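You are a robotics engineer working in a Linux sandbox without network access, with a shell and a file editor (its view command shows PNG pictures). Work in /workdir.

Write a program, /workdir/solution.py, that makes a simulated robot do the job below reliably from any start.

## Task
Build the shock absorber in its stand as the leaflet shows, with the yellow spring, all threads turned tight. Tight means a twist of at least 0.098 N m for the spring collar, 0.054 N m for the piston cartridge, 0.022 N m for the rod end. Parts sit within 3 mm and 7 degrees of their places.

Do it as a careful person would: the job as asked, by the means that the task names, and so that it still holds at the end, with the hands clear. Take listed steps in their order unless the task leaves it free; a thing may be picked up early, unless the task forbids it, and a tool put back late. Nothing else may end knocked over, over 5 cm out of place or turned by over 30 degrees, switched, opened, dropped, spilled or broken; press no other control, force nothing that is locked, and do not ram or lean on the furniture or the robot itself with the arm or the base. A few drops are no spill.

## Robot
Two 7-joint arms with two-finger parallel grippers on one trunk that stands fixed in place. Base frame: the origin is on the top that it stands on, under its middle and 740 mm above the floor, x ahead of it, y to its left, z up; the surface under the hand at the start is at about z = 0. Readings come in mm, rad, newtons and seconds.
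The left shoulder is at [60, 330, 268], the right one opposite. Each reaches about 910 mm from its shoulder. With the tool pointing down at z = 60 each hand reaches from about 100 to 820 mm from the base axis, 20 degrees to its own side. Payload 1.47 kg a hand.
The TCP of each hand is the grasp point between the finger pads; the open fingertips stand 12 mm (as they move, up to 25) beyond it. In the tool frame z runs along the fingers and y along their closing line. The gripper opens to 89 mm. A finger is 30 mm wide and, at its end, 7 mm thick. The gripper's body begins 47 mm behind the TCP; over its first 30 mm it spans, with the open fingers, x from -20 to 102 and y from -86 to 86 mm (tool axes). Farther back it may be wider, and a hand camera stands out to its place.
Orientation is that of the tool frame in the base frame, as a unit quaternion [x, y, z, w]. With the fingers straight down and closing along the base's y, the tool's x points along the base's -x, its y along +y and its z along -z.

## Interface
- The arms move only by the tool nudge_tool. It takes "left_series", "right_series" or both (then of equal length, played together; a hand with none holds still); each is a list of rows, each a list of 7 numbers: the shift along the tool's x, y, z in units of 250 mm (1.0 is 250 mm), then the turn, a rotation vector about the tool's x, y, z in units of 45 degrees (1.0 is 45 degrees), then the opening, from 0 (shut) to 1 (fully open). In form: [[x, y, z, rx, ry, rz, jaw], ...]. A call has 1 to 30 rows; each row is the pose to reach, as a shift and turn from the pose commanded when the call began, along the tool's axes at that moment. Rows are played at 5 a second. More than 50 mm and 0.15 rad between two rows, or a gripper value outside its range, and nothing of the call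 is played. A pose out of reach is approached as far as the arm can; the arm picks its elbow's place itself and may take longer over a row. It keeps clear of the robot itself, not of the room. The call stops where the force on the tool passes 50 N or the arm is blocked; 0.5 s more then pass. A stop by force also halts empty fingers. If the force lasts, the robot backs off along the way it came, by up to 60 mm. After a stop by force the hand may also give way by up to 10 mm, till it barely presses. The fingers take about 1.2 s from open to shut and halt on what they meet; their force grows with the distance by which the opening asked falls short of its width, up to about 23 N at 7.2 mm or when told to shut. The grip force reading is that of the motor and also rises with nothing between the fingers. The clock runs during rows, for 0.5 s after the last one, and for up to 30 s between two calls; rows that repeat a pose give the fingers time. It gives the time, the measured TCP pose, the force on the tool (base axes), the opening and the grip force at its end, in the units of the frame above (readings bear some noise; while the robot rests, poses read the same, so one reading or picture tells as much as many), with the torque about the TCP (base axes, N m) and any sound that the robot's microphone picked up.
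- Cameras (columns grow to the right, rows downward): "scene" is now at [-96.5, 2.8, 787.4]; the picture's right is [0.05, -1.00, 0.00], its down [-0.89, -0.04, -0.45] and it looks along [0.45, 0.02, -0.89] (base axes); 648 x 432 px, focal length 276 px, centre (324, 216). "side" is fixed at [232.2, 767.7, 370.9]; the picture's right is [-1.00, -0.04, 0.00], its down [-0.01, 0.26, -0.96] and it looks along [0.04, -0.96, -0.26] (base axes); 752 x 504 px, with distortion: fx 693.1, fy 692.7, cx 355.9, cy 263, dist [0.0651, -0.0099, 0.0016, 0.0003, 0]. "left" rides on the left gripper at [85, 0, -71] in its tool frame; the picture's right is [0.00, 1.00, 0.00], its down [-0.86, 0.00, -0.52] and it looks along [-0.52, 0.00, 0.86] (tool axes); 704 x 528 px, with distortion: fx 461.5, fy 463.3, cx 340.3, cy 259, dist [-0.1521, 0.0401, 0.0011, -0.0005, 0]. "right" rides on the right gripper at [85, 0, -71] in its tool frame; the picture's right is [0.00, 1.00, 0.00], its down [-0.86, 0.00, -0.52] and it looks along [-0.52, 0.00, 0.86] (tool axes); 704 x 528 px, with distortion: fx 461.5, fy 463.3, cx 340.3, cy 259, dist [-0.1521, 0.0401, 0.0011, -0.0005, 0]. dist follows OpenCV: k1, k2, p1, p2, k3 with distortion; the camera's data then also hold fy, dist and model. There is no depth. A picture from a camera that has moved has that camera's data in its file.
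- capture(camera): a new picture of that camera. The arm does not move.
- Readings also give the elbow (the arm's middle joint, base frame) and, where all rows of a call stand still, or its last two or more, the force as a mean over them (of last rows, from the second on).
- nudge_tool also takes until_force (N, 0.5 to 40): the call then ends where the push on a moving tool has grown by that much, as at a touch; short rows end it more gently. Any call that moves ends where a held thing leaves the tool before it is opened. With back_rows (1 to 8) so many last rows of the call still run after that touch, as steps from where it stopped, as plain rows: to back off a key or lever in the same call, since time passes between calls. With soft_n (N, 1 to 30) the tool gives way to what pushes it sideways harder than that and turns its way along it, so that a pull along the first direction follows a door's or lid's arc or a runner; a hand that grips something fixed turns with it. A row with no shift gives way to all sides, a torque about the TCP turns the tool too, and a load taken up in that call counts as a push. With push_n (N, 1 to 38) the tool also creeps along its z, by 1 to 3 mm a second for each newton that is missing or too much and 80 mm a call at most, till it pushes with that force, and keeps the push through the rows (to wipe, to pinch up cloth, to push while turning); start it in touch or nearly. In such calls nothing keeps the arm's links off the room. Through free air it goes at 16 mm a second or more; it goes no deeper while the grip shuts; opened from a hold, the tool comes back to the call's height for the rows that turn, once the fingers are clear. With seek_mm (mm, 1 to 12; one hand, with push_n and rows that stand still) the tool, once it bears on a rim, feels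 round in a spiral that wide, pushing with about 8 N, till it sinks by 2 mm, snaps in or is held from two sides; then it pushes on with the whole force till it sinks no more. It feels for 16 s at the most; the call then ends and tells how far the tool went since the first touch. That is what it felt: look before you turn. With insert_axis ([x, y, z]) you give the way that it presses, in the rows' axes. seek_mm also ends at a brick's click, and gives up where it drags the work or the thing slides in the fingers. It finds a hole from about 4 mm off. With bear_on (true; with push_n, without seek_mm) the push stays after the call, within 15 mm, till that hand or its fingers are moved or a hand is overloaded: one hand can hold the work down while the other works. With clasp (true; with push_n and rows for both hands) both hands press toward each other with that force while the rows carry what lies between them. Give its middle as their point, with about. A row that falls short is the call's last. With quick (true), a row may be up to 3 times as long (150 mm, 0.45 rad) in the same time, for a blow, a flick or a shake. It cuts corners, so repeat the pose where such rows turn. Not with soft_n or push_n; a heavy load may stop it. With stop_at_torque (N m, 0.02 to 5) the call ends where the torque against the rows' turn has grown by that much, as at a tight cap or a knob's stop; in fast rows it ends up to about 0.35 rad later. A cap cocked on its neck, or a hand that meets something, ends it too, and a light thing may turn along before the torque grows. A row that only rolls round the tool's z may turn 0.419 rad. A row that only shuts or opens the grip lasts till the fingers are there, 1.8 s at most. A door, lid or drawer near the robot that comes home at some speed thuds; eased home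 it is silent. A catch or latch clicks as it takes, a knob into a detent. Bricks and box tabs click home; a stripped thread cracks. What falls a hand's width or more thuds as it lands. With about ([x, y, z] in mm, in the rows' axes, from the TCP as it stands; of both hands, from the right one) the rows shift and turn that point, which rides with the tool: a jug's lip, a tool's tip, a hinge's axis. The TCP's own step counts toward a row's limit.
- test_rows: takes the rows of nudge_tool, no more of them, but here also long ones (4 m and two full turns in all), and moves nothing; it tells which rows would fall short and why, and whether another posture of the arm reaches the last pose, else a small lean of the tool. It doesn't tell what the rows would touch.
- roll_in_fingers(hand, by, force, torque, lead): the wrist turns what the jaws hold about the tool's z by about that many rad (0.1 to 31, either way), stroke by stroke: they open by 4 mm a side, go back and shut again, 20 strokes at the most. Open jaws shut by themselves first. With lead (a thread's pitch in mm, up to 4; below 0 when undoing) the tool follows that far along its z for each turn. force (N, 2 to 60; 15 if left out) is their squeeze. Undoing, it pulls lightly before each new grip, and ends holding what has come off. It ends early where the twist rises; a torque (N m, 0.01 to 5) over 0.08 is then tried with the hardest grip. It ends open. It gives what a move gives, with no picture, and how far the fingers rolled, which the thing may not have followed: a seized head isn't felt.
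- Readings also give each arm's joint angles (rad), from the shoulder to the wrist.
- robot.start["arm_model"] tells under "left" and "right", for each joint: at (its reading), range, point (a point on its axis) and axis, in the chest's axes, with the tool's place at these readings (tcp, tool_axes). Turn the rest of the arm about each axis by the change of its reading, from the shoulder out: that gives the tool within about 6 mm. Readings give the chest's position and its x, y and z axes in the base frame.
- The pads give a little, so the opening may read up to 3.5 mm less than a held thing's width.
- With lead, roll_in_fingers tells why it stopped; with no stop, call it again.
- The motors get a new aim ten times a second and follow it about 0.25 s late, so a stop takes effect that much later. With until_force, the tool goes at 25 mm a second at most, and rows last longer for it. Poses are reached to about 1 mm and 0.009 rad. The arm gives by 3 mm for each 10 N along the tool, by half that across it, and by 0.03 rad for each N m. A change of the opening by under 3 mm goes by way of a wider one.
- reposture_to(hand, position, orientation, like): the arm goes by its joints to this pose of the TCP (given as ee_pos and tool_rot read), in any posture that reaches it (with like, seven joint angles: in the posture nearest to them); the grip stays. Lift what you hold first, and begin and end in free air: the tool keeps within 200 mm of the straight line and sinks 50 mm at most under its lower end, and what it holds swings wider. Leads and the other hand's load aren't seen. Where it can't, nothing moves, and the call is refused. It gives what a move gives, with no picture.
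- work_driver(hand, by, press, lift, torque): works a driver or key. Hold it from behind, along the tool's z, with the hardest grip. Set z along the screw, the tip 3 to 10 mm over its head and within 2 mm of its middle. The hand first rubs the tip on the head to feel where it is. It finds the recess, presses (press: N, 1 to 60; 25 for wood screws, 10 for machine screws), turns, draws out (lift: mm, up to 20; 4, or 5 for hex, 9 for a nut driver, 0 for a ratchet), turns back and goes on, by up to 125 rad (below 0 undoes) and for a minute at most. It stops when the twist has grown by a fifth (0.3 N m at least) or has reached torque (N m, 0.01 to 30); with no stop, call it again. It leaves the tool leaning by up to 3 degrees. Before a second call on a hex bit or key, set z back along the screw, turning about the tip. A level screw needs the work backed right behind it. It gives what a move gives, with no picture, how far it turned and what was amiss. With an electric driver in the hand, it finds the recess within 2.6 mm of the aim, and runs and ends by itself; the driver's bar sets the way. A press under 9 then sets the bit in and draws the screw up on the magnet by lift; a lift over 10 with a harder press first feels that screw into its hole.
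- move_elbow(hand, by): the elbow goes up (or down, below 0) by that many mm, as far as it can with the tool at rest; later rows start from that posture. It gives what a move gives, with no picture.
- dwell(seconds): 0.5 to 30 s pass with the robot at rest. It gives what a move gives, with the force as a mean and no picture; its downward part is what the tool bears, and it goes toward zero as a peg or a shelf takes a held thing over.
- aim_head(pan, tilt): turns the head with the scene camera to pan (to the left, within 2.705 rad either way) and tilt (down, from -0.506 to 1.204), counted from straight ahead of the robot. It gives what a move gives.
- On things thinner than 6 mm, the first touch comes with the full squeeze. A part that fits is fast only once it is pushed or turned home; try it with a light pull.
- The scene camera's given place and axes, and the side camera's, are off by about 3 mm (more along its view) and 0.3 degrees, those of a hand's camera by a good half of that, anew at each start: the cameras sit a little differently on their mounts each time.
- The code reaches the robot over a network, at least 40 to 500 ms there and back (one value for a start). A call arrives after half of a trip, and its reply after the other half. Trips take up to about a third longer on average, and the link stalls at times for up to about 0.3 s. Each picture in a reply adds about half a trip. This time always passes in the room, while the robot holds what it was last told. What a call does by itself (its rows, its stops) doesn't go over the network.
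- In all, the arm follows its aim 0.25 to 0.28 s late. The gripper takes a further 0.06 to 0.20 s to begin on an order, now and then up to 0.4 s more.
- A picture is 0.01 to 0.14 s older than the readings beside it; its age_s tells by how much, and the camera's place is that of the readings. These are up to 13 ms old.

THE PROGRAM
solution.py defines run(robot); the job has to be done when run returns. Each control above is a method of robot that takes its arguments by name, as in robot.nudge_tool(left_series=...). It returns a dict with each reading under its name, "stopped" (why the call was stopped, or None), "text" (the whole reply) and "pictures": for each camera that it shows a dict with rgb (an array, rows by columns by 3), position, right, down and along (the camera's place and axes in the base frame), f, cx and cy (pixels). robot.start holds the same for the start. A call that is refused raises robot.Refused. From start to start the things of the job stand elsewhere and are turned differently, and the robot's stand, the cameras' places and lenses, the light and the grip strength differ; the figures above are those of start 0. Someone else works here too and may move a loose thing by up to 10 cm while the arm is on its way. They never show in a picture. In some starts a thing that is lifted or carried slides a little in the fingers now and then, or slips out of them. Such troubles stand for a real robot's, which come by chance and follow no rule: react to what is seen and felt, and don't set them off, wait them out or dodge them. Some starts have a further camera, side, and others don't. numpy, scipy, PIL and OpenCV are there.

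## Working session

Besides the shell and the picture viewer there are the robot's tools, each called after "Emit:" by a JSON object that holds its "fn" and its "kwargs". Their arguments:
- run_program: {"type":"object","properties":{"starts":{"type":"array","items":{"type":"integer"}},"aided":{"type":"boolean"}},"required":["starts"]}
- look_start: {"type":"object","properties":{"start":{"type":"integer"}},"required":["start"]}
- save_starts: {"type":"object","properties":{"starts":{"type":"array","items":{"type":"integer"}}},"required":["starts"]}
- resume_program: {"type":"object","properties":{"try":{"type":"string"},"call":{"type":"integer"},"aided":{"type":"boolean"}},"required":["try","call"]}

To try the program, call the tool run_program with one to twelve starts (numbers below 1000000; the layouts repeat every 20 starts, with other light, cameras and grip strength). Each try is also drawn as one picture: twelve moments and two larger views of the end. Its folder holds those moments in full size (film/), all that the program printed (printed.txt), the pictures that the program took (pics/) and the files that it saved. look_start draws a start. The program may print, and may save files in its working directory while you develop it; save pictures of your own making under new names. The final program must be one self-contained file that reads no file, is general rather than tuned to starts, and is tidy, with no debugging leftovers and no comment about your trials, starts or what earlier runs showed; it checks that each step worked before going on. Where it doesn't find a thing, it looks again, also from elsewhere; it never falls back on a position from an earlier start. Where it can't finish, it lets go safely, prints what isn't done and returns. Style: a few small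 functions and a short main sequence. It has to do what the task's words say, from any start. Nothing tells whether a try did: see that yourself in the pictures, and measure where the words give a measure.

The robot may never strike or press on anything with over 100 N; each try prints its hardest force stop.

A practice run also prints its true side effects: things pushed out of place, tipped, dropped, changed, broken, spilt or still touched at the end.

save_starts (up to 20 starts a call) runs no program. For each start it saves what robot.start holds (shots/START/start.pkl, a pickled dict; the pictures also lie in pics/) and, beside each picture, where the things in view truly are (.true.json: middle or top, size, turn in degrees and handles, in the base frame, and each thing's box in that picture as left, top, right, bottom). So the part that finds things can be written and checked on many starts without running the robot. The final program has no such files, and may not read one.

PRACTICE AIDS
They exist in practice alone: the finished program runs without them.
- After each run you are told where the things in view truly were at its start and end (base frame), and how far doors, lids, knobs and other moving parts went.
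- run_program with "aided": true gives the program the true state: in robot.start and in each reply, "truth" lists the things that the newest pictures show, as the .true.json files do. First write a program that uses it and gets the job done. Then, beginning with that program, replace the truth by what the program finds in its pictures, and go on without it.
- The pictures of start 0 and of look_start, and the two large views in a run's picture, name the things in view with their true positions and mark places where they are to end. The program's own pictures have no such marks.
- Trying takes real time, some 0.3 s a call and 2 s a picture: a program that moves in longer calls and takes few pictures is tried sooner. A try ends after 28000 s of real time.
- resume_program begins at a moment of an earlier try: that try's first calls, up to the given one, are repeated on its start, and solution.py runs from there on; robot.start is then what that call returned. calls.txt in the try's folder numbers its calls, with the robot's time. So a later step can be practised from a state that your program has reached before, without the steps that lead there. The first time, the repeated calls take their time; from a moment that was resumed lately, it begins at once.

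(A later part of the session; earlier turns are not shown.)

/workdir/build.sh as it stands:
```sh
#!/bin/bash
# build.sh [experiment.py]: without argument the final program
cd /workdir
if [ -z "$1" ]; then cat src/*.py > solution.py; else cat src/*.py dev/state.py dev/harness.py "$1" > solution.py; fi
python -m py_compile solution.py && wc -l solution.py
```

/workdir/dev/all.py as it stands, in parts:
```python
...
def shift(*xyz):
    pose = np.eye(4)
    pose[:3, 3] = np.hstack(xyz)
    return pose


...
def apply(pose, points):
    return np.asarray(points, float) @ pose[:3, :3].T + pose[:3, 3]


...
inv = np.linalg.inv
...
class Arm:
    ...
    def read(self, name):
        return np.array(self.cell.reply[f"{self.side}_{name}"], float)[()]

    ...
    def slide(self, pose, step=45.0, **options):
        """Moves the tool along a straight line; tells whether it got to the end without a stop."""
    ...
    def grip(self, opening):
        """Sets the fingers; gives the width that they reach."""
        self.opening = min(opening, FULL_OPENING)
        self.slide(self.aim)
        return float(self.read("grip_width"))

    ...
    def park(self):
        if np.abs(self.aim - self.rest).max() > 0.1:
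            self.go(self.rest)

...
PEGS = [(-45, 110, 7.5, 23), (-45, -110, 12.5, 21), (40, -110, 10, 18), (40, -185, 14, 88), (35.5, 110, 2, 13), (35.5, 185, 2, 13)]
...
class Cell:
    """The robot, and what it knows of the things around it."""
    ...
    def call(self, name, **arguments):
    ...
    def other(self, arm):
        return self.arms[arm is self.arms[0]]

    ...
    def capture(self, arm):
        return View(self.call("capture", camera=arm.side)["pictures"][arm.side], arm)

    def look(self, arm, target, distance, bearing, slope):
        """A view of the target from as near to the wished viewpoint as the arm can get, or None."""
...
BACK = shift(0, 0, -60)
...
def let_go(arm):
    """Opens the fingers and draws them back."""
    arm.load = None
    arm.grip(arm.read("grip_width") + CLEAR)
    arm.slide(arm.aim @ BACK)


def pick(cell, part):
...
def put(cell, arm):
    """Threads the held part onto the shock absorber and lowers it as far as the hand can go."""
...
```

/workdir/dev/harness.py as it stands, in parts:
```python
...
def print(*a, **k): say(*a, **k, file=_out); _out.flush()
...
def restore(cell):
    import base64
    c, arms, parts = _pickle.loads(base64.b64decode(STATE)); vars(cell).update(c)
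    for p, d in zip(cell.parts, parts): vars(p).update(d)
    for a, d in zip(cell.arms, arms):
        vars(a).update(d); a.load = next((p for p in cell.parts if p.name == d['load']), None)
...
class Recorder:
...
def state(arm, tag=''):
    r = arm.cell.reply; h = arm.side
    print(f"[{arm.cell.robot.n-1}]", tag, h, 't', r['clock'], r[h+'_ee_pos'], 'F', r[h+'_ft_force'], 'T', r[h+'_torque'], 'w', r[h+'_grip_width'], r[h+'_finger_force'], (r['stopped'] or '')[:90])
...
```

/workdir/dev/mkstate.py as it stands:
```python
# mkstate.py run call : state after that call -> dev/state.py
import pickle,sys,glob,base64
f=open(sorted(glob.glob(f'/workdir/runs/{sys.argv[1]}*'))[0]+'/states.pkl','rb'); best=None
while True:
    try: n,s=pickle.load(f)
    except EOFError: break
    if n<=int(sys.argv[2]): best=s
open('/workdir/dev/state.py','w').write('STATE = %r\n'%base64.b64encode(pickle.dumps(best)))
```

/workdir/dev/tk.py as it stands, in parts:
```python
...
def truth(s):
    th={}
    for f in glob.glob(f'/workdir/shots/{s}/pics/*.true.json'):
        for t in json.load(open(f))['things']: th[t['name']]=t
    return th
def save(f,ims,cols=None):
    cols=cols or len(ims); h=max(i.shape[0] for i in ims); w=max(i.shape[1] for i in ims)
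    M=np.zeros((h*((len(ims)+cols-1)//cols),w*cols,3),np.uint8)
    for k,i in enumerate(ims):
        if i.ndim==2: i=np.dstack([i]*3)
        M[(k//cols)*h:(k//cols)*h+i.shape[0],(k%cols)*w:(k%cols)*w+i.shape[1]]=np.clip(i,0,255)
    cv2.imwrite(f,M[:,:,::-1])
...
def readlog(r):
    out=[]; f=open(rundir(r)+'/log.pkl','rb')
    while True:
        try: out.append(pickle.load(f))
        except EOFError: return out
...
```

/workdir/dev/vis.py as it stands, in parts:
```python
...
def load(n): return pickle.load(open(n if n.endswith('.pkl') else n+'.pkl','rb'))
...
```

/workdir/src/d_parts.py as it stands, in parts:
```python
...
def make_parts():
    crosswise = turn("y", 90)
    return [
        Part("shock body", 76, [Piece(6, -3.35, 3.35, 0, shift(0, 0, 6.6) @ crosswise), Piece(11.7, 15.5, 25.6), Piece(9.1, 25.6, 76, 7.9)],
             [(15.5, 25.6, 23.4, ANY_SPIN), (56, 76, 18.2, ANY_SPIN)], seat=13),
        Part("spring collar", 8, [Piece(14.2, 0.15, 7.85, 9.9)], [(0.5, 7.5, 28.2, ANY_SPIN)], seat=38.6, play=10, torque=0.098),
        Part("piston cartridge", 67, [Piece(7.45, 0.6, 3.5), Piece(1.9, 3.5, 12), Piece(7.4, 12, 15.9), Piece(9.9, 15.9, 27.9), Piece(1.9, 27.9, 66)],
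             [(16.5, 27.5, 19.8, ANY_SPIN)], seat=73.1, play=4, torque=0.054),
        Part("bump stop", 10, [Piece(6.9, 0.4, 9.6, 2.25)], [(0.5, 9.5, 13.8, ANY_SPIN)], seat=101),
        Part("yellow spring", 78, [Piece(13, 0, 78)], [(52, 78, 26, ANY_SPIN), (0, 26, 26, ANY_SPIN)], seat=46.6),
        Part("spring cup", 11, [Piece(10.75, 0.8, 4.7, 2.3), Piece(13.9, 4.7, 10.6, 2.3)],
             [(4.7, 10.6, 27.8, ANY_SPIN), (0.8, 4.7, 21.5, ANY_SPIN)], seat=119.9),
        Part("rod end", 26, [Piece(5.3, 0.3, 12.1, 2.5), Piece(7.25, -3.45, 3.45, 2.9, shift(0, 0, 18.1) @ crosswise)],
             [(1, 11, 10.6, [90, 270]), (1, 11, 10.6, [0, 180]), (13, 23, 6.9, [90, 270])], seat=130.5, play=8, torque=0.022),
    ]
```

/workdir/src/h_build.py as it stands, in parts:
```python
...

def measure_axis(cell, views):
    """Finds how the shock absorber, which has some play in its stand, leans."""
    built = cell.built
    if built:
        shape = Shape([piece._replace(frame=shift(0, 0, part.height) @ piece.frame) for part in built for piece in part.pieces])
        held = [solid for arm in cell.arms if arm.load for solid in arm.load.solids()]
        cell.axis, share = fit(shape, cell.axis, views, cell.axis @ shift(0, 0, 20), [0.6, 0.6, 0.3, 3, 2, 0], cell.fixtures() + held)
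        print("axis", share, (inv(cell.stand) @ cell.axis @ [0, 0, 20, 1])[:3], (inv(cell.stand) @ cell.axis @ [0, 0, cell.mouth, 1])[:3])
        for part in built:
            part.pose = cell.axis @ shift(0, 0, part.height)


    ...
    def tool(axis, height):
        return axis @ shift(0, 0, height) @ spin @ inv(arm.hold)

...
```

```bash
cd /workdir
python dev/mkstate.py 015 149; cat > dev/x_m2.py <<'E'
def run(robot):
    robot = Recorder(robot); cell = Cell(robot); restore(cell)
    arm = cell.arms[0]; part = arm.load; print(part.name); state(arm, 'start')
    arm.slide(shift(0, 0, -8) @ arm.aim, step=0.5, until_force=2); state(arm, 'touch'); print(cell.reply['text']); print((inv(cell.stand) @ part.pose)[:3, 3])
    cell.capture(cell.other(arm))
    for k in range(4):
        r = cell.call('roll_in_fingers', hand=arm.side, by=12.0, force=15, torque=0.12, lead=1.0); state(arm, 'rolled'); print(r['text']); print({k: v for k, v in r.items() if k not in ('text', 'pictures') and not k.startswith(('left', 'right', 'chest'))})
        cell.capture(cell.other(arm)); print(robot.truth[part.name], robot.truth['shock body'])
E
./build.sh dev/x_m2.py
```

```text
1113 solution.py
```

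Emit:
{"fn": "resume_program", "kwargs": {"try": "015_start7", "call": 149, "aided": true}}

```text
start 7: the program ran to its end; ended at 378 s after 10 calls; force stops 0; side effects: none; picture: runs/016_start7/film.png
truly, at the start (base frame, mm): shock body middle [224.0, 126.0, 47.0], turned -90.0 degrees; bump stop middle [346.0, 129.0, 14.0], turned 30.0 degrees; yellow spring middle [106.0, -60.0, 39.0], turned -26.0 degrees; spring cup middle [144.0, 13.0, 6.0], turned -38.0 degrees; spring collar middle [362.0, 2.0, 13.0], turned -167.0 degrees; piston cartridge middle [309.0, -56.0, 43.0], turned 78.0 degrees; rod end middle [332.0, 180.0, 22.0], turned -56.0 degrees; shock leaflet middle [543.0, 24.0, 133.0], turned -79.0 degrees; green spring middle [309.0, -169.0, 48.0], turned -90.0 degrees; shock board middle [269.0, 16.0, 12.0], turned -90.0 degrees; shock stand middle [239.0, 16.0, 21.0], turned -90.0 degrees
truly, at the end (base frame, mm): shock body middle [239.0, 16.0, 51.0], turned -96.0 degrees; bump stop middle [346.0, 129.0, 14.0], turned 30.0 degrees; yellow spring middle [106.0, -60.0, 39.0], turned -26.0 degrees; spring cup middle [144.0, 13.0, 6.0], turned -38.0 degrees; spring collar middle [239.0, 16.0, 43.0], turned -111.0 degrees; piston cartridge middle [309.0, -56.0, 43.0], turned 78.0 degrees; rod end middle [332.0, 180.0, 22.0], turned -56.0 degrees; shock stand middle [239.0, 16.0, 21.0], turned -91.0 degrees; shock board middle [269.0, 16.0, 12.0], turned -90.0 degrees; green spring middle [309.0, -169.0, 48.0], turned -90.0 degrees; shock leaflet middle [543.0, 24.0, 133.0], turned -79.0 degrees
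```

```bash
cd /workdir; cat runs/016*/out.txt | grep -v -E '^(right_|left_(joint|elbow)|chest|head)' | cut -c1-600
```

```text
spring collar
[0] start left t 263.8 [239.3, 17.1, 70.0] F [1.7, -0.4, -0.4] T [-0.01, -0.01, 0.01] w 28.8 25.1 
[1] touch left t 265.8 [239.2, 15.8, 68.0] F [0.3, 0.3, -0.2] T [-0.02, -0.02, 0.0] w 28.8 24.6 stopped in row 6 (left hand): the force on the tool changed by as much as was asked; the c
clock: 265.8
left_ee_pos: [239.2, 15.8, 68.0]
left_tool_rot: [0.13, 0.992, -0.003, 0.006]
left_ft_force: [0.3, 0.3, -0.2]
left_torque: [-0.02, -0.02, 0.0]
left_grip_width: 28.8
left_finger_force: 24.6
left joints allow a turn about the tool's z of: [0.698, -5.411]
stopped in row 6 (left hand): the force on the tool changed by as much as was asked; the commanded pose now lies on the row's line, as far along as the tool got
[-0.15 -0.35 42.13]
[3] rolled left t 315.6 [238.5, 15.7, 65.4] F [-0.3, 0.3, -0.2] T [0.03, 0.01, 0.0] w 43.8 0.1 
clock: 315.6
left_ee_pos: [238.5, 15.7, 65.4]
left_tool_rot: [-0.15, 0.989, -0.006, 0.005]
left_ft_force: [-0.3, 0.3, -0.2]
left_mean force: [0.05, 0.12, 0.2]
left_torque: [0.03, 0.01, 0.0]
left_grip_width: 43.8
left_finger_force: 0.1
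fingers rolled: 12.008
strokes: 5
{'stopped': None, 'clock': 315.6, 'head pan, tilt': [0.0, 1.098], 'taken': '', 'truth': [{'name': 'shock body', 'centre': [239.0, 16.0, 51.0], 'size': [24.0, 24.0, 76.0], 'yaw': -95.0, 'tilt': 1, 'foot_top_z': [13.0, 89.0]}, {'name': 'bump stop', 'centre': [346.0, 129.0, 14.0], 'size': [14.0, 14.0, 10.0], 'yaw': 30.0, 'tilt': 0, 'foot_top_z': [9.0, 19.0]}, {'name': 'yellow spring', 'centre': [106.0, -60.0, 39.0], 'size': [26.0, 26.0, 78.0], 'yaw': -26.0, 'tilt': 0, 'foot_top_z': [0.0, 78.0]}, {'name': 'spring cup', 'centre': [144.0, 13.0, 6.0], 'size': [28.0, 28.0, 11.0], 'yaw': -38.0, 'tilt':
{'name': 'spring collar', 'centre': [239.0, 16.0, 44.0], 'size': [29.0, 29.0, 8.0], 'yaw': -68.0, 'tilt': 1, 'foot_top_z': [40.0, 48.0]} {'name': 'shock body', 'centre': [239.0, 16.0, 51.0], 'size': [24.0, 24.0, 76.0], 'yaw': -95.0, 'tilt': 1, 'foot_top_z': [13.0, 89.0]}
[5] rolled left t 352.2 [238.6, 16.5, 64.4] F [-0.3, 0.3, -0.2] T [-0.01, -0.02, -0.02] w 43.0 0.0 the twist at the wrist rose to the torque asked for
clock: 352.2
left_ee_pos: [238.6, 16.5, 64.4]
left_tool_rot: [-0.236, 0.972, -0.009, 0.004]
left_ft_force: [-0.3, 0.3, -0.2]
left_mean force: [-0.05, 0.1, 0.31]
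left_torque: [-0.01, -0.02, -0.02]
left_grip_width: 43.0
left_finger_force: 0.0
fingers rolled: 6.318
strokes: 4
stopped: the twist at the wrist rose to the torque asked for
{'stopped': 'the twist at the wrist rose to the torque asked for', 'clock': 352.2, 'head pan, tilt': [0.0, 1.098], 'taken': '', 'truth': [{'name': 'shock body', 'centre': [239.0, 16.0, 51.0], 'size': [24.0, 24.0, 76.0], 'yaw': -95.0, 'tilt': 1, 'foot_top_z': [13.0, 89.0]}, {'name': 'bump stop', 'centre': [346.0, 129.0, 14.0], 'size': [14.0, 14.0, 10.0], 'yaw': 30.0, 'tilt': 0, 'foot_top_z': [9.0, 19.0]}, {'name': 'yellow spring', 'centre': [106.0, -60.0, 39.0], 'size': [26.0, 26.0, 78.0], 'yaw': -26.0, 'tilt': 0, 'foot_top_z': [0.0, 78.0]}, {'name': 'spring cup', 'centre': [144.0, 13.0, 6.0], 
{'name': 'spring collar', 'centre': [239.0, 16.0, 43.0], 'size': [29.0, 29.0, 8.0], 'yaw': -107.0, 'tilt': 1, 'foot_top_z': [39.0, 47.0]} {'name': 'shock body', 'centre': [239.0, 16.0, 51.0], 'size': [24.0, 24.0, 76.0], 'yaw': -95.0, 'tilt': 1, 'foot_top_z': [13.0, 89.0]}
[7] rolled left t 365.0 [238.6, 16.6, 64.3] F [1.1, -0.1, -0.1] T [-0.01, 0.02, 0.03] w 42.2 0.0 the twist at the wrist rose to the torque asked for
clock: 365.0
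left_ee_pos: [238.6, 16.6, 64.3]
left_tool_rot: [-0.167, 0.986, -0.01, 0.003]
left_ft_force: [1.1, -0.1, -0.1]
left_mean force: [0.17, -0.13, 0.05]
left_torque: [-0.01, 0.02, 0.03]
left_grip_width: 42.2
left_finger_force: 0.0
fingers rolled: 0.035
strokes: 2
stopped: the twist at the wrist rose to the torque asked for
{'stopped': 'the twist at the wrist rose to the torque asked for', 'clock': 365.0, 'head pan, tilt': [0.0, 1.098], 'taken': '', 'truth': [{'name': 'shock body', 'centre': [239.0, 16.0, 51.0], 'size': [24.0, 24.0, 76.0], 'yaw': -96.0, 'tilt': 1, 'foot_top_z': [13.0, 89.0]}, {'name': 'bump stop', 'centre': [346.0, 129.0, 14.0], 'size': [14.0, 14.0, 10.0], 'yaw': 30.0, 'tilt': 0, 'foot_top_z': [9.0, 19.0]}, {'name': 'yellow spring', 'centre': [106.0, -60.0, 39.0], 'size': [26.0, 26.0, 78.0], 'yaw': -26.0, 'tilt': 0, 'foot_top_z': [0.0, 78.0]}, {'name': 'spring cup', 'centre': [144.0, 13.0, 6.0], 
{'name': 'spring collar', 'centre': [239.0, 16.0, 43.0], 'size': [29.0, 29.0, 8.0], 'yaw': -111.0, 'tilt': 1, 'foot_top_z': [39.0, 47.0]} {'name': 'shock body', 'centre': [239.0, 16.0, 51.0], 'size': [24.0, 24.0, 76.0], 'yaw': -96.0, 'tilt': 1, 'foot_top_z': [13.0, 89.0]}
[9] rolled left t 377.8 [238.9, 16.8, 64.1] F [0.1, 0.3, -0.2] T [-0.01, 0.0, -0.02] w 42.8 0.1 the twist at the wrist rose to the torque asked for
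clock: 377.8
left_ee_pos: [238.9, 16.8, 64.1]
left_tool_rot: [-0.099, 0.995, -0.01, 0.001]
left_ft_force: [0.1, 0.3, -0.2]
left_mean force: [0.12, -0.02, -0.13]
left_torque: [-0.01, 0.0, -0.02]
left_grip_width: 42.8
left_finger_force: 0.1
fingers rolled: 0.035
strokes: 2
stopped: the twist at the wrist rose to the torque asked for
{'stopped': 'the twist at the wrist rose to the torque asked for', 'clock': 377.8, 'head pan, tilt': [0.0, 1.098], 'taken': '', 'truth': [{'name': 'shock body', 'centre': [239.0, 16.0, 51.0], 'size': [24.0, 24.0, 76.0], 'yaw': -96.0, 'tilt': 1, 'foot_top_z': [13.0, 89.0]}, {'name': 'bump stop', 'centre': [346.0, 129.0, 14.0], 'size': [14.0, 14.0, 10.0], 'yaw': 30.0, 'tilt': 0, 'foot_top_z': [9.0, 19.0]}, {'name': 'yellow spring', 'centre': [106.0, -60.0, 39.0], 'size': [26.0, 26.0, 78.0], 'yaw': -26.0, 'tilt': 0, 'foot_top_z': [0.0, 78.0]}, {'name': 'spring cup', 'centre': [144.0, 13.0, 6.0], 
{'name': 'spring collar', 'centre': [239.0, 16.0, 43.0], 'size': [29.0, 29.0, 8.0], 'yaw': -111.0, 'tilt': 1, 'foot_top_z': [39.0, 47.0]} {'name': 'shock body', 'centre': [239.0, 16.0, 51.0], 'size': [24.0, 24.0, 76.0], 'yaw': -96.0, 'tilt': 1, 'foot_top_z': [13.0, 89.0]}
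```

```bash
cd /workdir; tail -12 runs/016*/calls.txt; cat runs/016*/printed.txt | tail; python dev/mkstate.py 016 9; cat > dev/x_m3.py <<'E'
def run(robot):
    robot = Recorder(robot); cell = Cell(robot); restore(cell)
    arm = cell.arms[0]; part = arm.load; print(part.name); state(arm, 'start')
    for tq in (0.16, 0.2, 0.3, 0.45, 0.7):
        r = cell.call('roll_in_fingers', hand=arm.side, by=3.0, force=15, torque=tq, lead=1.0); state(arm, f'rolled {tq}'); print([l for l in r['text'].split('\n') if not l.startswith(('left', 'clock'))])
        cell.capture(cell.other(arm)); print([(robot.truth[n]['yaw'], robot.truth[n]['centre'], robot.truth[n]['tilt']) for n in (part.name, 'shock body', 'shock stand')])
E
./build.sh dev/x_m3.py
```

```text
148 263.6 s nudge_tool
149 263.8 s capture
150 265.8 s nudge_tool
151 266.0 s capture
152 315.6 s roll_in_fingers
153 315.8 s capture
154 352.2 s roll_in_fingers
155 352.4 s capture
156 365.0 s roll_in_fingers
157 365.2 s capture
158 377.8 s roll_in_fingers
159 378.0 s capture
1111 solution.py
```

Emit:
{"fn": "resume_program", "kwargs": {"try": "016_start7", "call": 159, "aided": true}}

```text
start 7: the program ran to its end; ended at 470 s after 10 calls; force stops 0; side effects: none; picture: runs/017_start7/film.png
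truly, at the start (base frame, mm): shock body middle [224.0, 126.0, 47.0], turned -90.0 degrees; bump stop middle [346.0, 129.0, 14.0], turned 30.0 degrees; yellow spring middle [106.0, -60.0, 39.0], turned -26.0 degrees; spring cup middle [144.0, 13.0, 6.0], turned -38.0 degrees; spring collar middle [362.0, 2.0, 13.0], turned -167.0 degrees; piston cartridge middle [309.0, -56.0, 43.0], turned 78.0 degrees; rod end middle [332.0, 180.0, 22.0], turned -56.0 degrees; shock leaflet middle [543.0, 24.0, 133.0], turned -79.0 degrees; green spring middle [309.0, -169.0, 48.0], turned -90.0 degrees; shock board middle [269.0, 16.0, 12.0], turned -90.0 degrees; shock stand middle [239.0, 16.0, 21.0], turned -90.0 degrees
truly, at the end (base frame, mm): shock body middle [239.0, 16.0, 51.0], turned -96.0 degrees; bump stop middle [346.0, 129.0, 14.0], turned 30.0 degrees; yellow spring middle [106.0, -60.0, 39.0], turned -26.0 degrees; spring cup middle [144.0, 13.0, 6.0], turned -38.0 degrees; spring collar middle [239.0, 16.0, 43.0], turned -111.0 degrees; piston cartridge middle [309.0, -56.0, 43.0], turned 78.0 degrees; rod end middle [332.0, 180.0, 22.0], turned -56.0 degrees; shock stand middle [239.0, 16.0, 21.0], turned -91.0 degrees; shock board middle [269.0, 16.0, 12.0], turned -90.0 degrees; green spring middle [309.0, -169.0, 48.0], turned -90.0 degrees; shock leaflet middle [543.0, 24.0, 133.0], turned -79.0 degrees
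```

```bash
cd /workdir; cat runs/017*/out.txt | cut -c1-400
```

```text
spring collar
[0] start left t 378.0 [238.8, 16.7, 64.2] F [-0.2, 0.0, -0.2] T [-0.02, 0.01, 0.01] w 43.3 0.1 
[1] rolled 0.16 left t 391.2 [238.8, 17.0, 64.0] F [-0.3, 0.5, 0.0] T [0.0, 0.01, -0.03] w 43.0 0.1 the twist at the wrist rose to the torque asked for
['right_ee_pos: [271.2, -104.2, 178.8]', 'right_tool_rot: [0.748, -0.573, -0.265, -0.205]', 'right_ft_force: [0.6, -0.5, 0.0]', 'right_mean force: [0.1, -0.05, 0.16]', 'right_torque: [0.0, -0.04, -0.02]', 'right_grip_width: 88.9', 'right_finger_force: 0.0', 'right_joint angles: [0.41, -0.606, 0.003, 2.845, 0.85, 0.981, 1.201]', 'right_elbow: [-53.1, -381.2, 540.0]', 'chest position: [0.1, 0.1, 267
[(-111.0, [239.0, 17.0, 43.0], 1), (-96.0, [239.0, 17.0, 51.0], 1), (-91.0, [239.0, 16.0, 21.0], 0)]
[3] rolled 0.2 left t 411.4 [239.0, 17.2, 64.0] F [-0.4, 0.6, -0.3] T [0.02, 0.04, 0.03] w 42.9 0.0 the twist at the wrist rose to the torque asked for
['right_ee_pos: [271.2, -104.2, 178.8]', 'right_tool_rot: [0.748, -0.573, -0.265, -0.205]', 'right_ft_force: [0.2, -0.9, 0.1]', 'right_mean force: [-0.09, -0.06, 0.07]', 'right_torque: [0.04, 0.02, -0.02]', 'right_grip_width: 88.9', 'right_finger_force: 0.1', 'right_joint angles: [0.41, -0.606, 0.003, 2.845, 0.85, 0.981, 1.201]', 'right_elbow: [-53.1, -381.2, 540.0]', 'chest position: [0.1, 0.1, 2
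[(-111.0, [239.0, 17.0, 43.0], 3), (-96.0, [239.0, 18.0, 51.0], 3), (-91.0, [239.0, 16.0, 21.0], 0)]
[5] rolled 0.3 left t 426.4 [239.3, 17.6, 63.7] F [-0.4, -0.3, -0.3] T [0.02, 0.05, -0.01] w 43.5 0.1 the twist at the wrist rose to the torque asked for
['right_ee_pos: [271.2, -104.2, 178.8]', 'right_tool_rot: [0.748, -0.573, -0.265, -0.205]', 'right_ft_force: [-0.4, -0.5, -0.4]', 'right_mean force: [0.12, -0.01, 0.11]', 'right_torque: [0.05, -0.01, 0.02]', 'right_grip_width: 88.9', 'right_finger_force: 0.0', 'right_joint angles: [0.41, -0.606, 0.003, 2.845, 0.85, 0.981, 1.201]', 'right_elbow: [-53.1, -381.2, 540.0]', 'chest position: [0.1, 0.1, 
[(-111.0, [239.0, 17.0, 43.0], 2), (-96.0, [239.0, 17.0, 51.0], 2), (-91.0, [239.0, 16.0, 21.0], 0)]
[7] rolled 0.45 left t 445.0 [238.1, 17.4, 63.1] F [-0.1, -0.1, 0.6] T [0.02, 0.03, -0.02] w 43.5 0.0 
['right_ee_pos: [271.2, -104.2, 178.8]', 'right_tool_rot: [0.748, -0.573, -0.265, -0.205]', 'right_ft_force: [0.4, 1.0, 0.1]', 'right_mean force: [-0.07, -0.12, -0.11]', 'right_torque: [0.0, 0.03, 0.0]', 'right_grip_width: 88.9', 'right_finger_force: 0.1', 'right_joint angles: [0.41, -0.606, 0.003, 2.845, 0.85, 0.981, 1.201]', 'right_elbow: [-53.1, -381.2, 540.0]', 'chest position: [0.1, 0.1, 267.
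[(-111.0, [239.0, 17.0, 43.0], 1), (-96.0, [239.0, 17.0, 51.0], 1), (-91.0, [239.0, 16.0, 21.0], 0)]
[9] rolled 0.7 left t 469.7 [239.0, 16.3, 62.9] F [-0.2, 0.1, -0.4] T [0.01, -0.04, 0.0] w 42.9 0.3 
['right_ee_pos: [271.2, -104.2, 178.8]', 'right_tool_rot: [0.748, -0.573, -0.265, -0.205]', 'right_ft_force: [0.1, -0.5, 0.8]', 'right_mean force: [-0.01, -0.06, 0.16]', 'right_torque: [0.03, -0.01, 0.01]', 'right_grip_width: 88.9', 'right_finger_force: 0.1', 'right_joint angles: [0.41, -0.606, 0.003, 2.845, 0.85, 0.981, 1.201]', 'right_elbow: [-53.1, -381.2, 540.0]', 'chest position: [0.1, 0.1, 2
[(-111.0, [239.0, 16.0, 43.0], 1), (-96.0, [239.0, 16.0, 51.0], 1), (-91.0, [239.0, 16.0, 21.0], 0)]
```

```bash
cd /workdir
sed -i 's/seat=38.6, play=10,/seat=39, play=3,/; s/seat=46.6/seat=47/; s/seat=119.9/seat=120.3/; s/seat=130.5/seat=131/' src/d_parts.py
python dev/mkstate.py 016 9; cat > dev/x_m4.py <<'E'
def brief(r): return [l for l in r['text'].split('\n') if not l.startswith(('left', 'right', 'clock', 'chest', 'head'))]
def tr(robot, *names): print([(n, robot.truth[n]['yaw'], robot.truth[n]['centre'], robot.truth[n]['tilt'], robot.truth[n]['foot_top_z']) for n in names])
def run(robot):
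    robot = Recorder(robot); cell = Cell(robot); restore(cell)
    arm = cell.arms[0]; arm.load.height = 39; arm.load.pose = cell.axis @ shift(0, 0, 39); arm.load = None
    arm.aim = arm.pose; arm.opening = 43; arm.slide(arm.aim @ BACK); arm.park(); cell.other(arm).park()
    for part in cell.parts[2:]:
        print('=====', part.name, robot.n - 1)
        arm = pick(cell, part); state(arm, 'picked')
        put(cell, arm); cell.capture(cell.other(arm)); tr(robot, part.name, 'shock body')
        if part.torque:
            arm.load = None
            for k in range(5):
                r = cell.call('roll_in_fingers', hand=arm.side, by=25.0, force=15, torque=part.torque * 1.5, lead=1.0); state(arm, 'rolled'); print(brief(r))
                cell.capture(cell.other(arm)); tr(robot, part.name, 'shock body', 'spring cup')
                if r['stopped']: break
            arm.aim = arm.pose; arm.opening = float(arm.read('grip_width')); arm.slide(arm.aim @ BACK)
        else:
            let_go(arm)
        cell.capture(arm); cell.capture(cell.other(arm)); tr(robot, part.name, 'shock body')
        part.height = robot.truth[part.name]['centre'][2] - part.length / 2; part.pose = cell.axis @ shift(0, 0, part.height)
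        arm.park(); cell.other(arm).park(); state(arm, 'done')
E
./build.sh dev/x_m4.py
```

```text
1127 solution.py
```

Emit:
{"fn": "resume_program", "kwargs": {"try": "016_start7", "call": 159, "aided": true}}

```text
start 7: the program crashed; ended at 494 s after 43 calls; force stops 0; side effects: none; picture: runs/018_start7/film.png
truly, at the start (base frame, mm): shock body middle [224.0, 126.0, 47.0], turned -90.0 degrees; bump stop middle [346.0, 129.0, 14.0], turned 30.0 degrees; yellow spring middle [106.0, -60.0, 39.0], turned -26.0 degrees; spring cup middle [144.0, 13.0, 6.0], turned -38.0 degrees; spring collar middle [362.0, 2.0, 13.0], turned -167.0 degrees; piston cartridge middle [309.0, -56.0, 43.0], turned 78.0 degrees; rod end middle [332.0, 180.0, 22.0], turned -56.0 degrees; shock leaflet middle [543.0, 24.0, 133.0], turned -79.0 degrees; green spring middle [309.0, -169.0, 48.0], turned -90.0 degrees; shock board middle [269.0, 16.0, 12.0], turned -90.0 degrees; shock stand middle [239.0, 16.0, 21.0], turned -90.0 degrees
truly, at the end (base frame, mm): shock body middle [239.0, 18.0, 51.0], turned -92.0 degrees; bump stop middle [346.0, 129.0, 14.0], turned 30.0 degrees; yellow spring middle [106.0, -60.0, 39.0], turned -26.0 degrees; spring cup middle [144.0, 13.0, 6.0], turned -38.0 degrees; spring collar middle [239.0, 18.0, 43.0], turned -107.0 degrees; piston cartridge middle [238.0, 23.0, 109.0], turned -163.0 degrees; rod end middle [332.0, 180.0, 22.0], turned -56.0 degrees; shock stand middle [239.0, 16.0, 21.0], turned -91.0 degrees; shock board middle [269.0, 16.0, 12.0], turned -90.0 degrees; green spring middle [309.0, -169.0, 48.0], turned -90.0 degrees; shock leaflet middle [543.0, 24.0, 133.0], turned -79.0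 degrees
Traceback (most recent call last):
  File "solution.py", line 1127, in run
    arm.park(); cell.other(arm).park(); state(arm, 'done')
    ~~~~~~~~^^
  File "solution.py", line 302, in park
    self.go(self.rest)
    ~~~~~~~^^^^^^^^^^^
  File "solution.py", line 298, in go
    raise Trouble(f"the {self.side} arm found no way to its place")
<run_path>.Trouble: the right arm found no way to its place
```

```bash
cd /workdir; cat runs/018*/out.txt | cut -c1-400; ls runs/018*/pics | tail -20
```

```text
===== piston cartridge 3
[15] picked right t 408.5 [309.8, -56.0, 125.7] F [-0.3, 0.0, 0.1] T [-0.04, -0.02, 0.0] w 20.5 24.4 
hold piston cartridge 0.5944952671308905 [ 0.18 -0.    0.55] [ 0.18  0.2  -0.  ]
axis 0.6561451551640566 [ 0.11  0.25 19.95] [-0.06  1.58 88.6 ]
[33] above right t 436.5 [238.9, 18.7, 126.3] F [0.2, -1.0, 0.1] T [0.02, 0.02, -0.02] w 20.5 24.4 
[34] entered right t 439.0 [239.1, 17.9, 119.1] F [-0.2, 0.1, -0.7] T [0.02, -0.02, -0.01] w 20.5 24.8 
True [ 0.12 -0.43 82.91]
[35] upright right t 440.3 [239.8, 15.6, 118.8] F [-0.6, 0.6, 0.2] T [0.0, 0.01, -0.01] w 20.5 24.4 
[36] low right t 441.6 [238.9, 15.9, 116.4] F [0.6, -1.4, 0.1] T [0.0, 0.0, -0.01] w 20.5 24.8 
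[-0.12 -0.38 80.15]
[37] seat right t 444.0 [238.9, 16.3, 112.2] F [0.2, -0.1, -1.0] T [-0.02, -0.03, 0.01] w 20.5 24.4 stopped in row 9 (right hand): the force on the tool changed by as much as was asked; the 
[-0.13  0.09 75.95]
[('piston cartridge', -75.0, [239.0, 16.0, 110.0], 0, [76.0, 143.0]), ('shock body', -96.0, [239.0, 16.0, 51.0], 0, [13.0, 89.0])]
[39] rolled right t 491.4 [236.4, 16.4, 117.5] F [-3.0, -0.9, -1.1] T [0.06, -0.14, 0.03] w 88.2 0.0 the twist at the wrist rose to the torque asked for
['fingers rolled: 1.239', 'strokes: 3', 'stopped: the twist at the wrist rose to the torque asked for']
[('piston cartridge', -163.0, [238.0, 23.0, 109.0], 5, [75.0, 143.0]), ('shock body', -92.0, [239.0, 18.0, 51.0], 5, [12.0, 90.0]), ('spring cup', -38.0, [144.0, 13.0, 6.0], 0, [0.0, 11.0])]
[('piston cartridge', -163.0, [238.0, 23.0, 109.0], 5, [75.0, 143.0]), ('shock body', -92.0, [239.0, 18.0, 51.0], 5, [12.0, 90.0])]
198_right.json
198_right.png
221_left.json
221_left.png
225_left.json
225_left.png
226_right.json
226_right.png
239_left.json
239_left.png
242_left.json
242_left.png
244_right.json
244_right.png
245_left.json
245_left.png
```

```bash
cd /workdir; ls runs/018*/film; python - <<'E'
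import sys; sys.path.insert(0,'/workdir/dev')
from tk import *
log=readlog('018')
for k in (38,39,40,41): 
    n,kw,r=log[k]; print(k,n,kw if n!='nudge_tool' else '', {x:r[x] for x in r if x.endswith(('ee_pos','ft_force','joint angles'))})
ims=[cv2.imread(f'/workdir/runs/018_start7/pics/{n}.png')[::-1,::-1,::-1] for n in ('239_left','242_left')]
save('/workdir/dev/m.png',ims)
E
```

```text
00_378s.png
01_378s.png
02_398s.png
03_398s.png
04_421s.png
05_421s.png
06_444s.png
07_444s.png
08_491s.png
09_491s.png
10_494s.png
11_494s.png
38 capture {'camera': 'left'} {}
39 roll_in_fingers {'hand': 'right', 'by': 25.0, 'force': 15, 'torque': 0.081, 'lead': 1.0} {'left_ee_pos': [258.0, 78.7, 154.7], 'left_ft_force': [2.7, 1.5, -0.1], 'left_joint angles': [0.562, -0.536, 0.0, 2.875, 0.949, 0.836, 1.21], 'right_ee_pos': [236.4, 16.4, 117.5], 'right_ft_force': [-3.0, -0.9, -1.1], 'right_joint angles': [0.991, -0.108, 0.112, 2.515, 0.007, 0.714, -0.986]}
40 capture {'camera': 'left'} {}
41 nudge_tool  {'left_ee_pos': [257.0, 78.0, 154.1], 'left_ft_force': [-0.4, 0.4, -0.3], 'left_joint angles': [0.564, -0.534, 0.002, 2.875, 0.948, 0.836, 1.208], 'right_ee_pos': [237.4, 16.7, 178.9], 'right_ft_force': [-0.1, 0.0, -0.5], 'right_joint angles': [0.986, -0.218, 0.113, 2.424, 0.017, 0.92, -0.995]}
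```

View /workdir/dev/m.png

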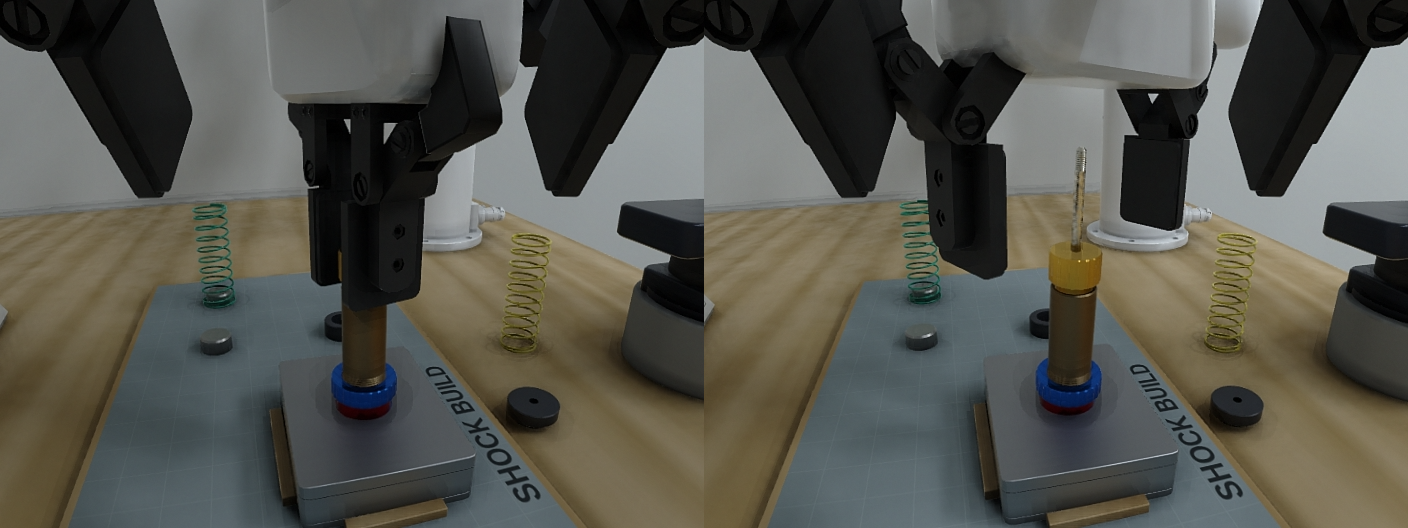

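View /workdir/runs/018_start7/film.png

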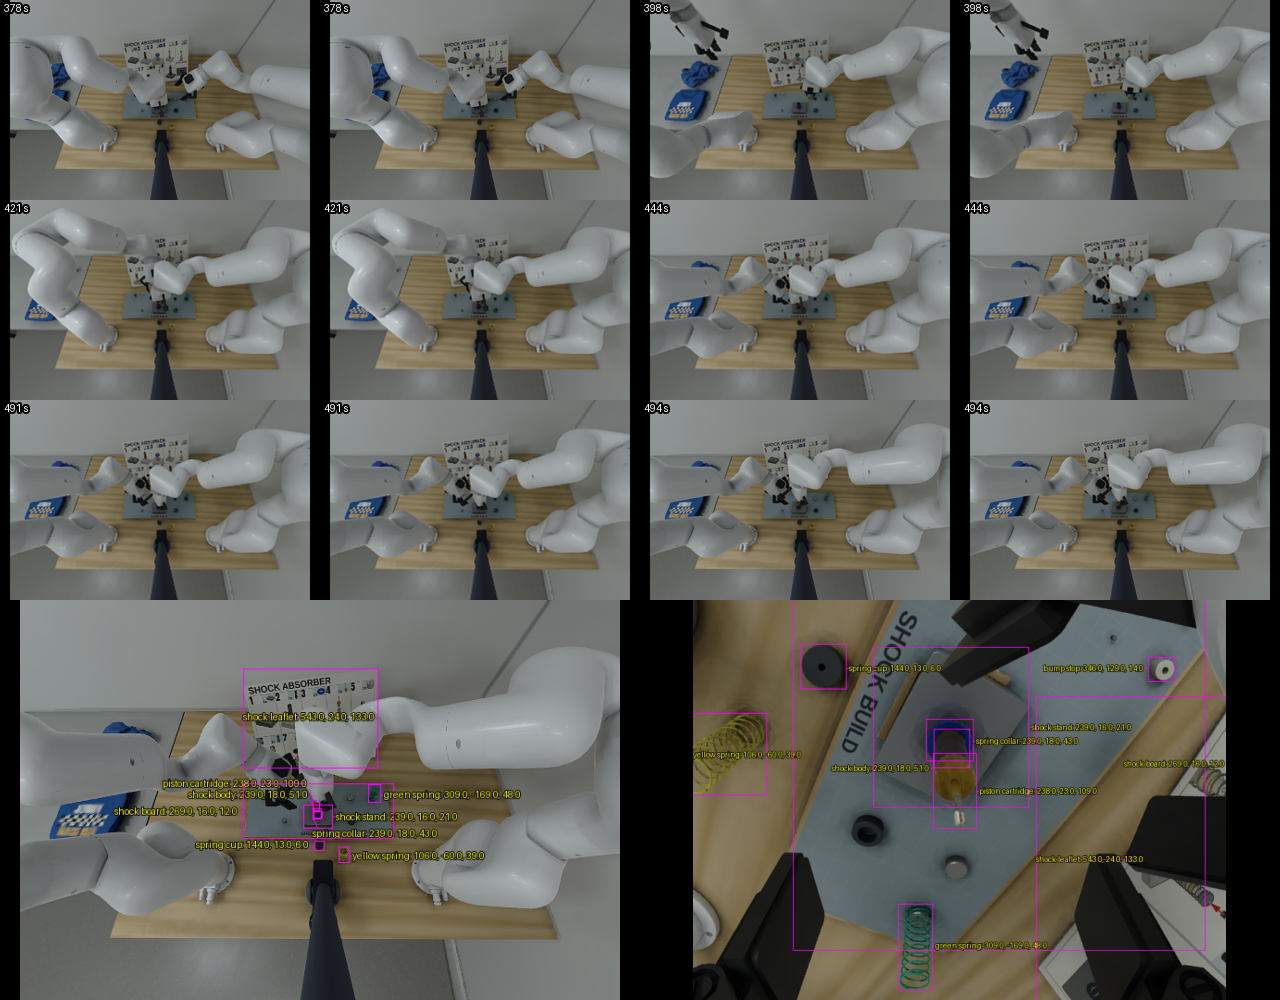

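```bash
cd /workdir
python - <<'E'
p='/workdir/src/h_build.py'; s=open(p).read()
s=s.replace("""        measure_axis(cell, views)
        arm.slide(tool(cell.axis, cell.mouth + 2), until""","""        measure_axis(cell, views)
        observer.park()
        arm.slide(tool(cell.axis, cell.mouth + 2), until""")
open(p,'w').write(s)
p='/workdir/dev/x_m4.py'; s=open(p).read()
a=s.index('    arm = cell.arms[0]'); b=s.index('        if part.torque:')
s=s[:a]+'''    for part in cell.parts[2:]:
        print('=====', part.name, robot.n - 1)
        if part is cell.parts[2]:
            arm = cell.arms[1]; cell.other(arm).park(); part.height = 76
        else:
            arm = pick(cell, part); state(arm, 'picked')
            put(cell, arm); cell.capture(arm); tr(robot, part.name, 'shock body')
'''+s[b:]
s=s.replace("cell.capture(cell.other(arm)); tr(robot, part.name, 'shock body', 'spring cup')","cell.capture(arm); tr(robot, part.name, 'shock body')")
s=s.replace("        cell.capture(arm); cell.capture(cell.other(arm)); tr(robot, part.name, 'shock body')\n","        arm.park(); arm.grip(89); cell.look(cell.other(arm), apply(cell.stand, [0, 0, 100]), 200, cell.other(arm).sign * 240, 25); tr(robot, part.name, 'shock body')\n")
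s=s.replace("def tr(robot, *names): print([(n, robot.truth[n]['yaw'], robot.truth[n]['centre'], robot.truth[n]['tilt'], robot.truth[n]['foot_top_z']) for n in names])","def tr(robot, *names): print([(n, robot.truth[n]['yaw'], robot.truth[n]['centre'], robot.truth[n]['tilt'], robot.truth[n]['foot_top_z']) for n in names if n in robot.truth])")
open(p,'w').write(s)
E
python dev/mkstate.py 018 37; sed -n 194,198p runs/018*/calls.txt; ./build.sh dev/x_m4.py
```

```text
194 440.3 s nudge_tool
195 441.6 s nudge_tool
196 444.0 s nudge_tool
197 444.2 s capture
198 491.4 s roll_in_fingers
1129 solution.py
```

Emit:
{"fn": "resume_program", "kwargs": {"try": "018_start7", "call": 196, "aided": true}}

```text
start 7: the program ran to its end; ended at 864 s after 171 calls; force stops 0; side effects: none; picture: runs/019_start7/film.png
truly, at the start (base frame, mm): shock body middle [224.0, 126.0, 47.0], turned -90.0 degrees; bump stop middle [346.0, 129.0, 14.0], turned 30.0 degrees; yellow spring middle [106.0, -60.0, 39.0], turned -26.0 degrees; spring cup middle [144.0, 13.0, 6.0], turned -38.0 degrees; spring collar middle [362.0, 2.0, 13.0], turned -167.0 degrees; piston cartridge middle [309.0, -56.0, 43.0], turned 78.0 degrees; rod end middle [332.0, 180.0, 22.0], turned -56.0 degrees; shock leaflet middle [543.0, 24.0, 133.0], turned -79.0 degrees; green spring middle [309.0, -169.0, 48.0], turned -90.0 degrees; shock board middle [269.0, 16.0, 12.0], turned -90.0 degrees; shock stand middle [239.0, 16.0, 21.0], turned -90.0 degrees
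truly, at the end (base frame, mm): shock body middle [239.0, 14.0, 51.0], turned -94.0 degrees; bump stop middle [238.0, 10.0, 106.0], turned -104.0 degrees; yellow spring middle [239.0, 11.0, 86.0], turned -123.0 degrees; spring cup middle [293.0, -36.0, 15.0], turned -95.0 degrees; spring collar middle [239.0, 15.0, 43.0], turned -109.0 degrees; piston cartridge middle [238.0, 10.0, 106.0], turned -73.0 degrees; rod end middle [242.0, 14.0, 138.0], turned 126.0 degrees; green spring middle [309.0, -169.0, 48.0], turned -90.0 degrees
```

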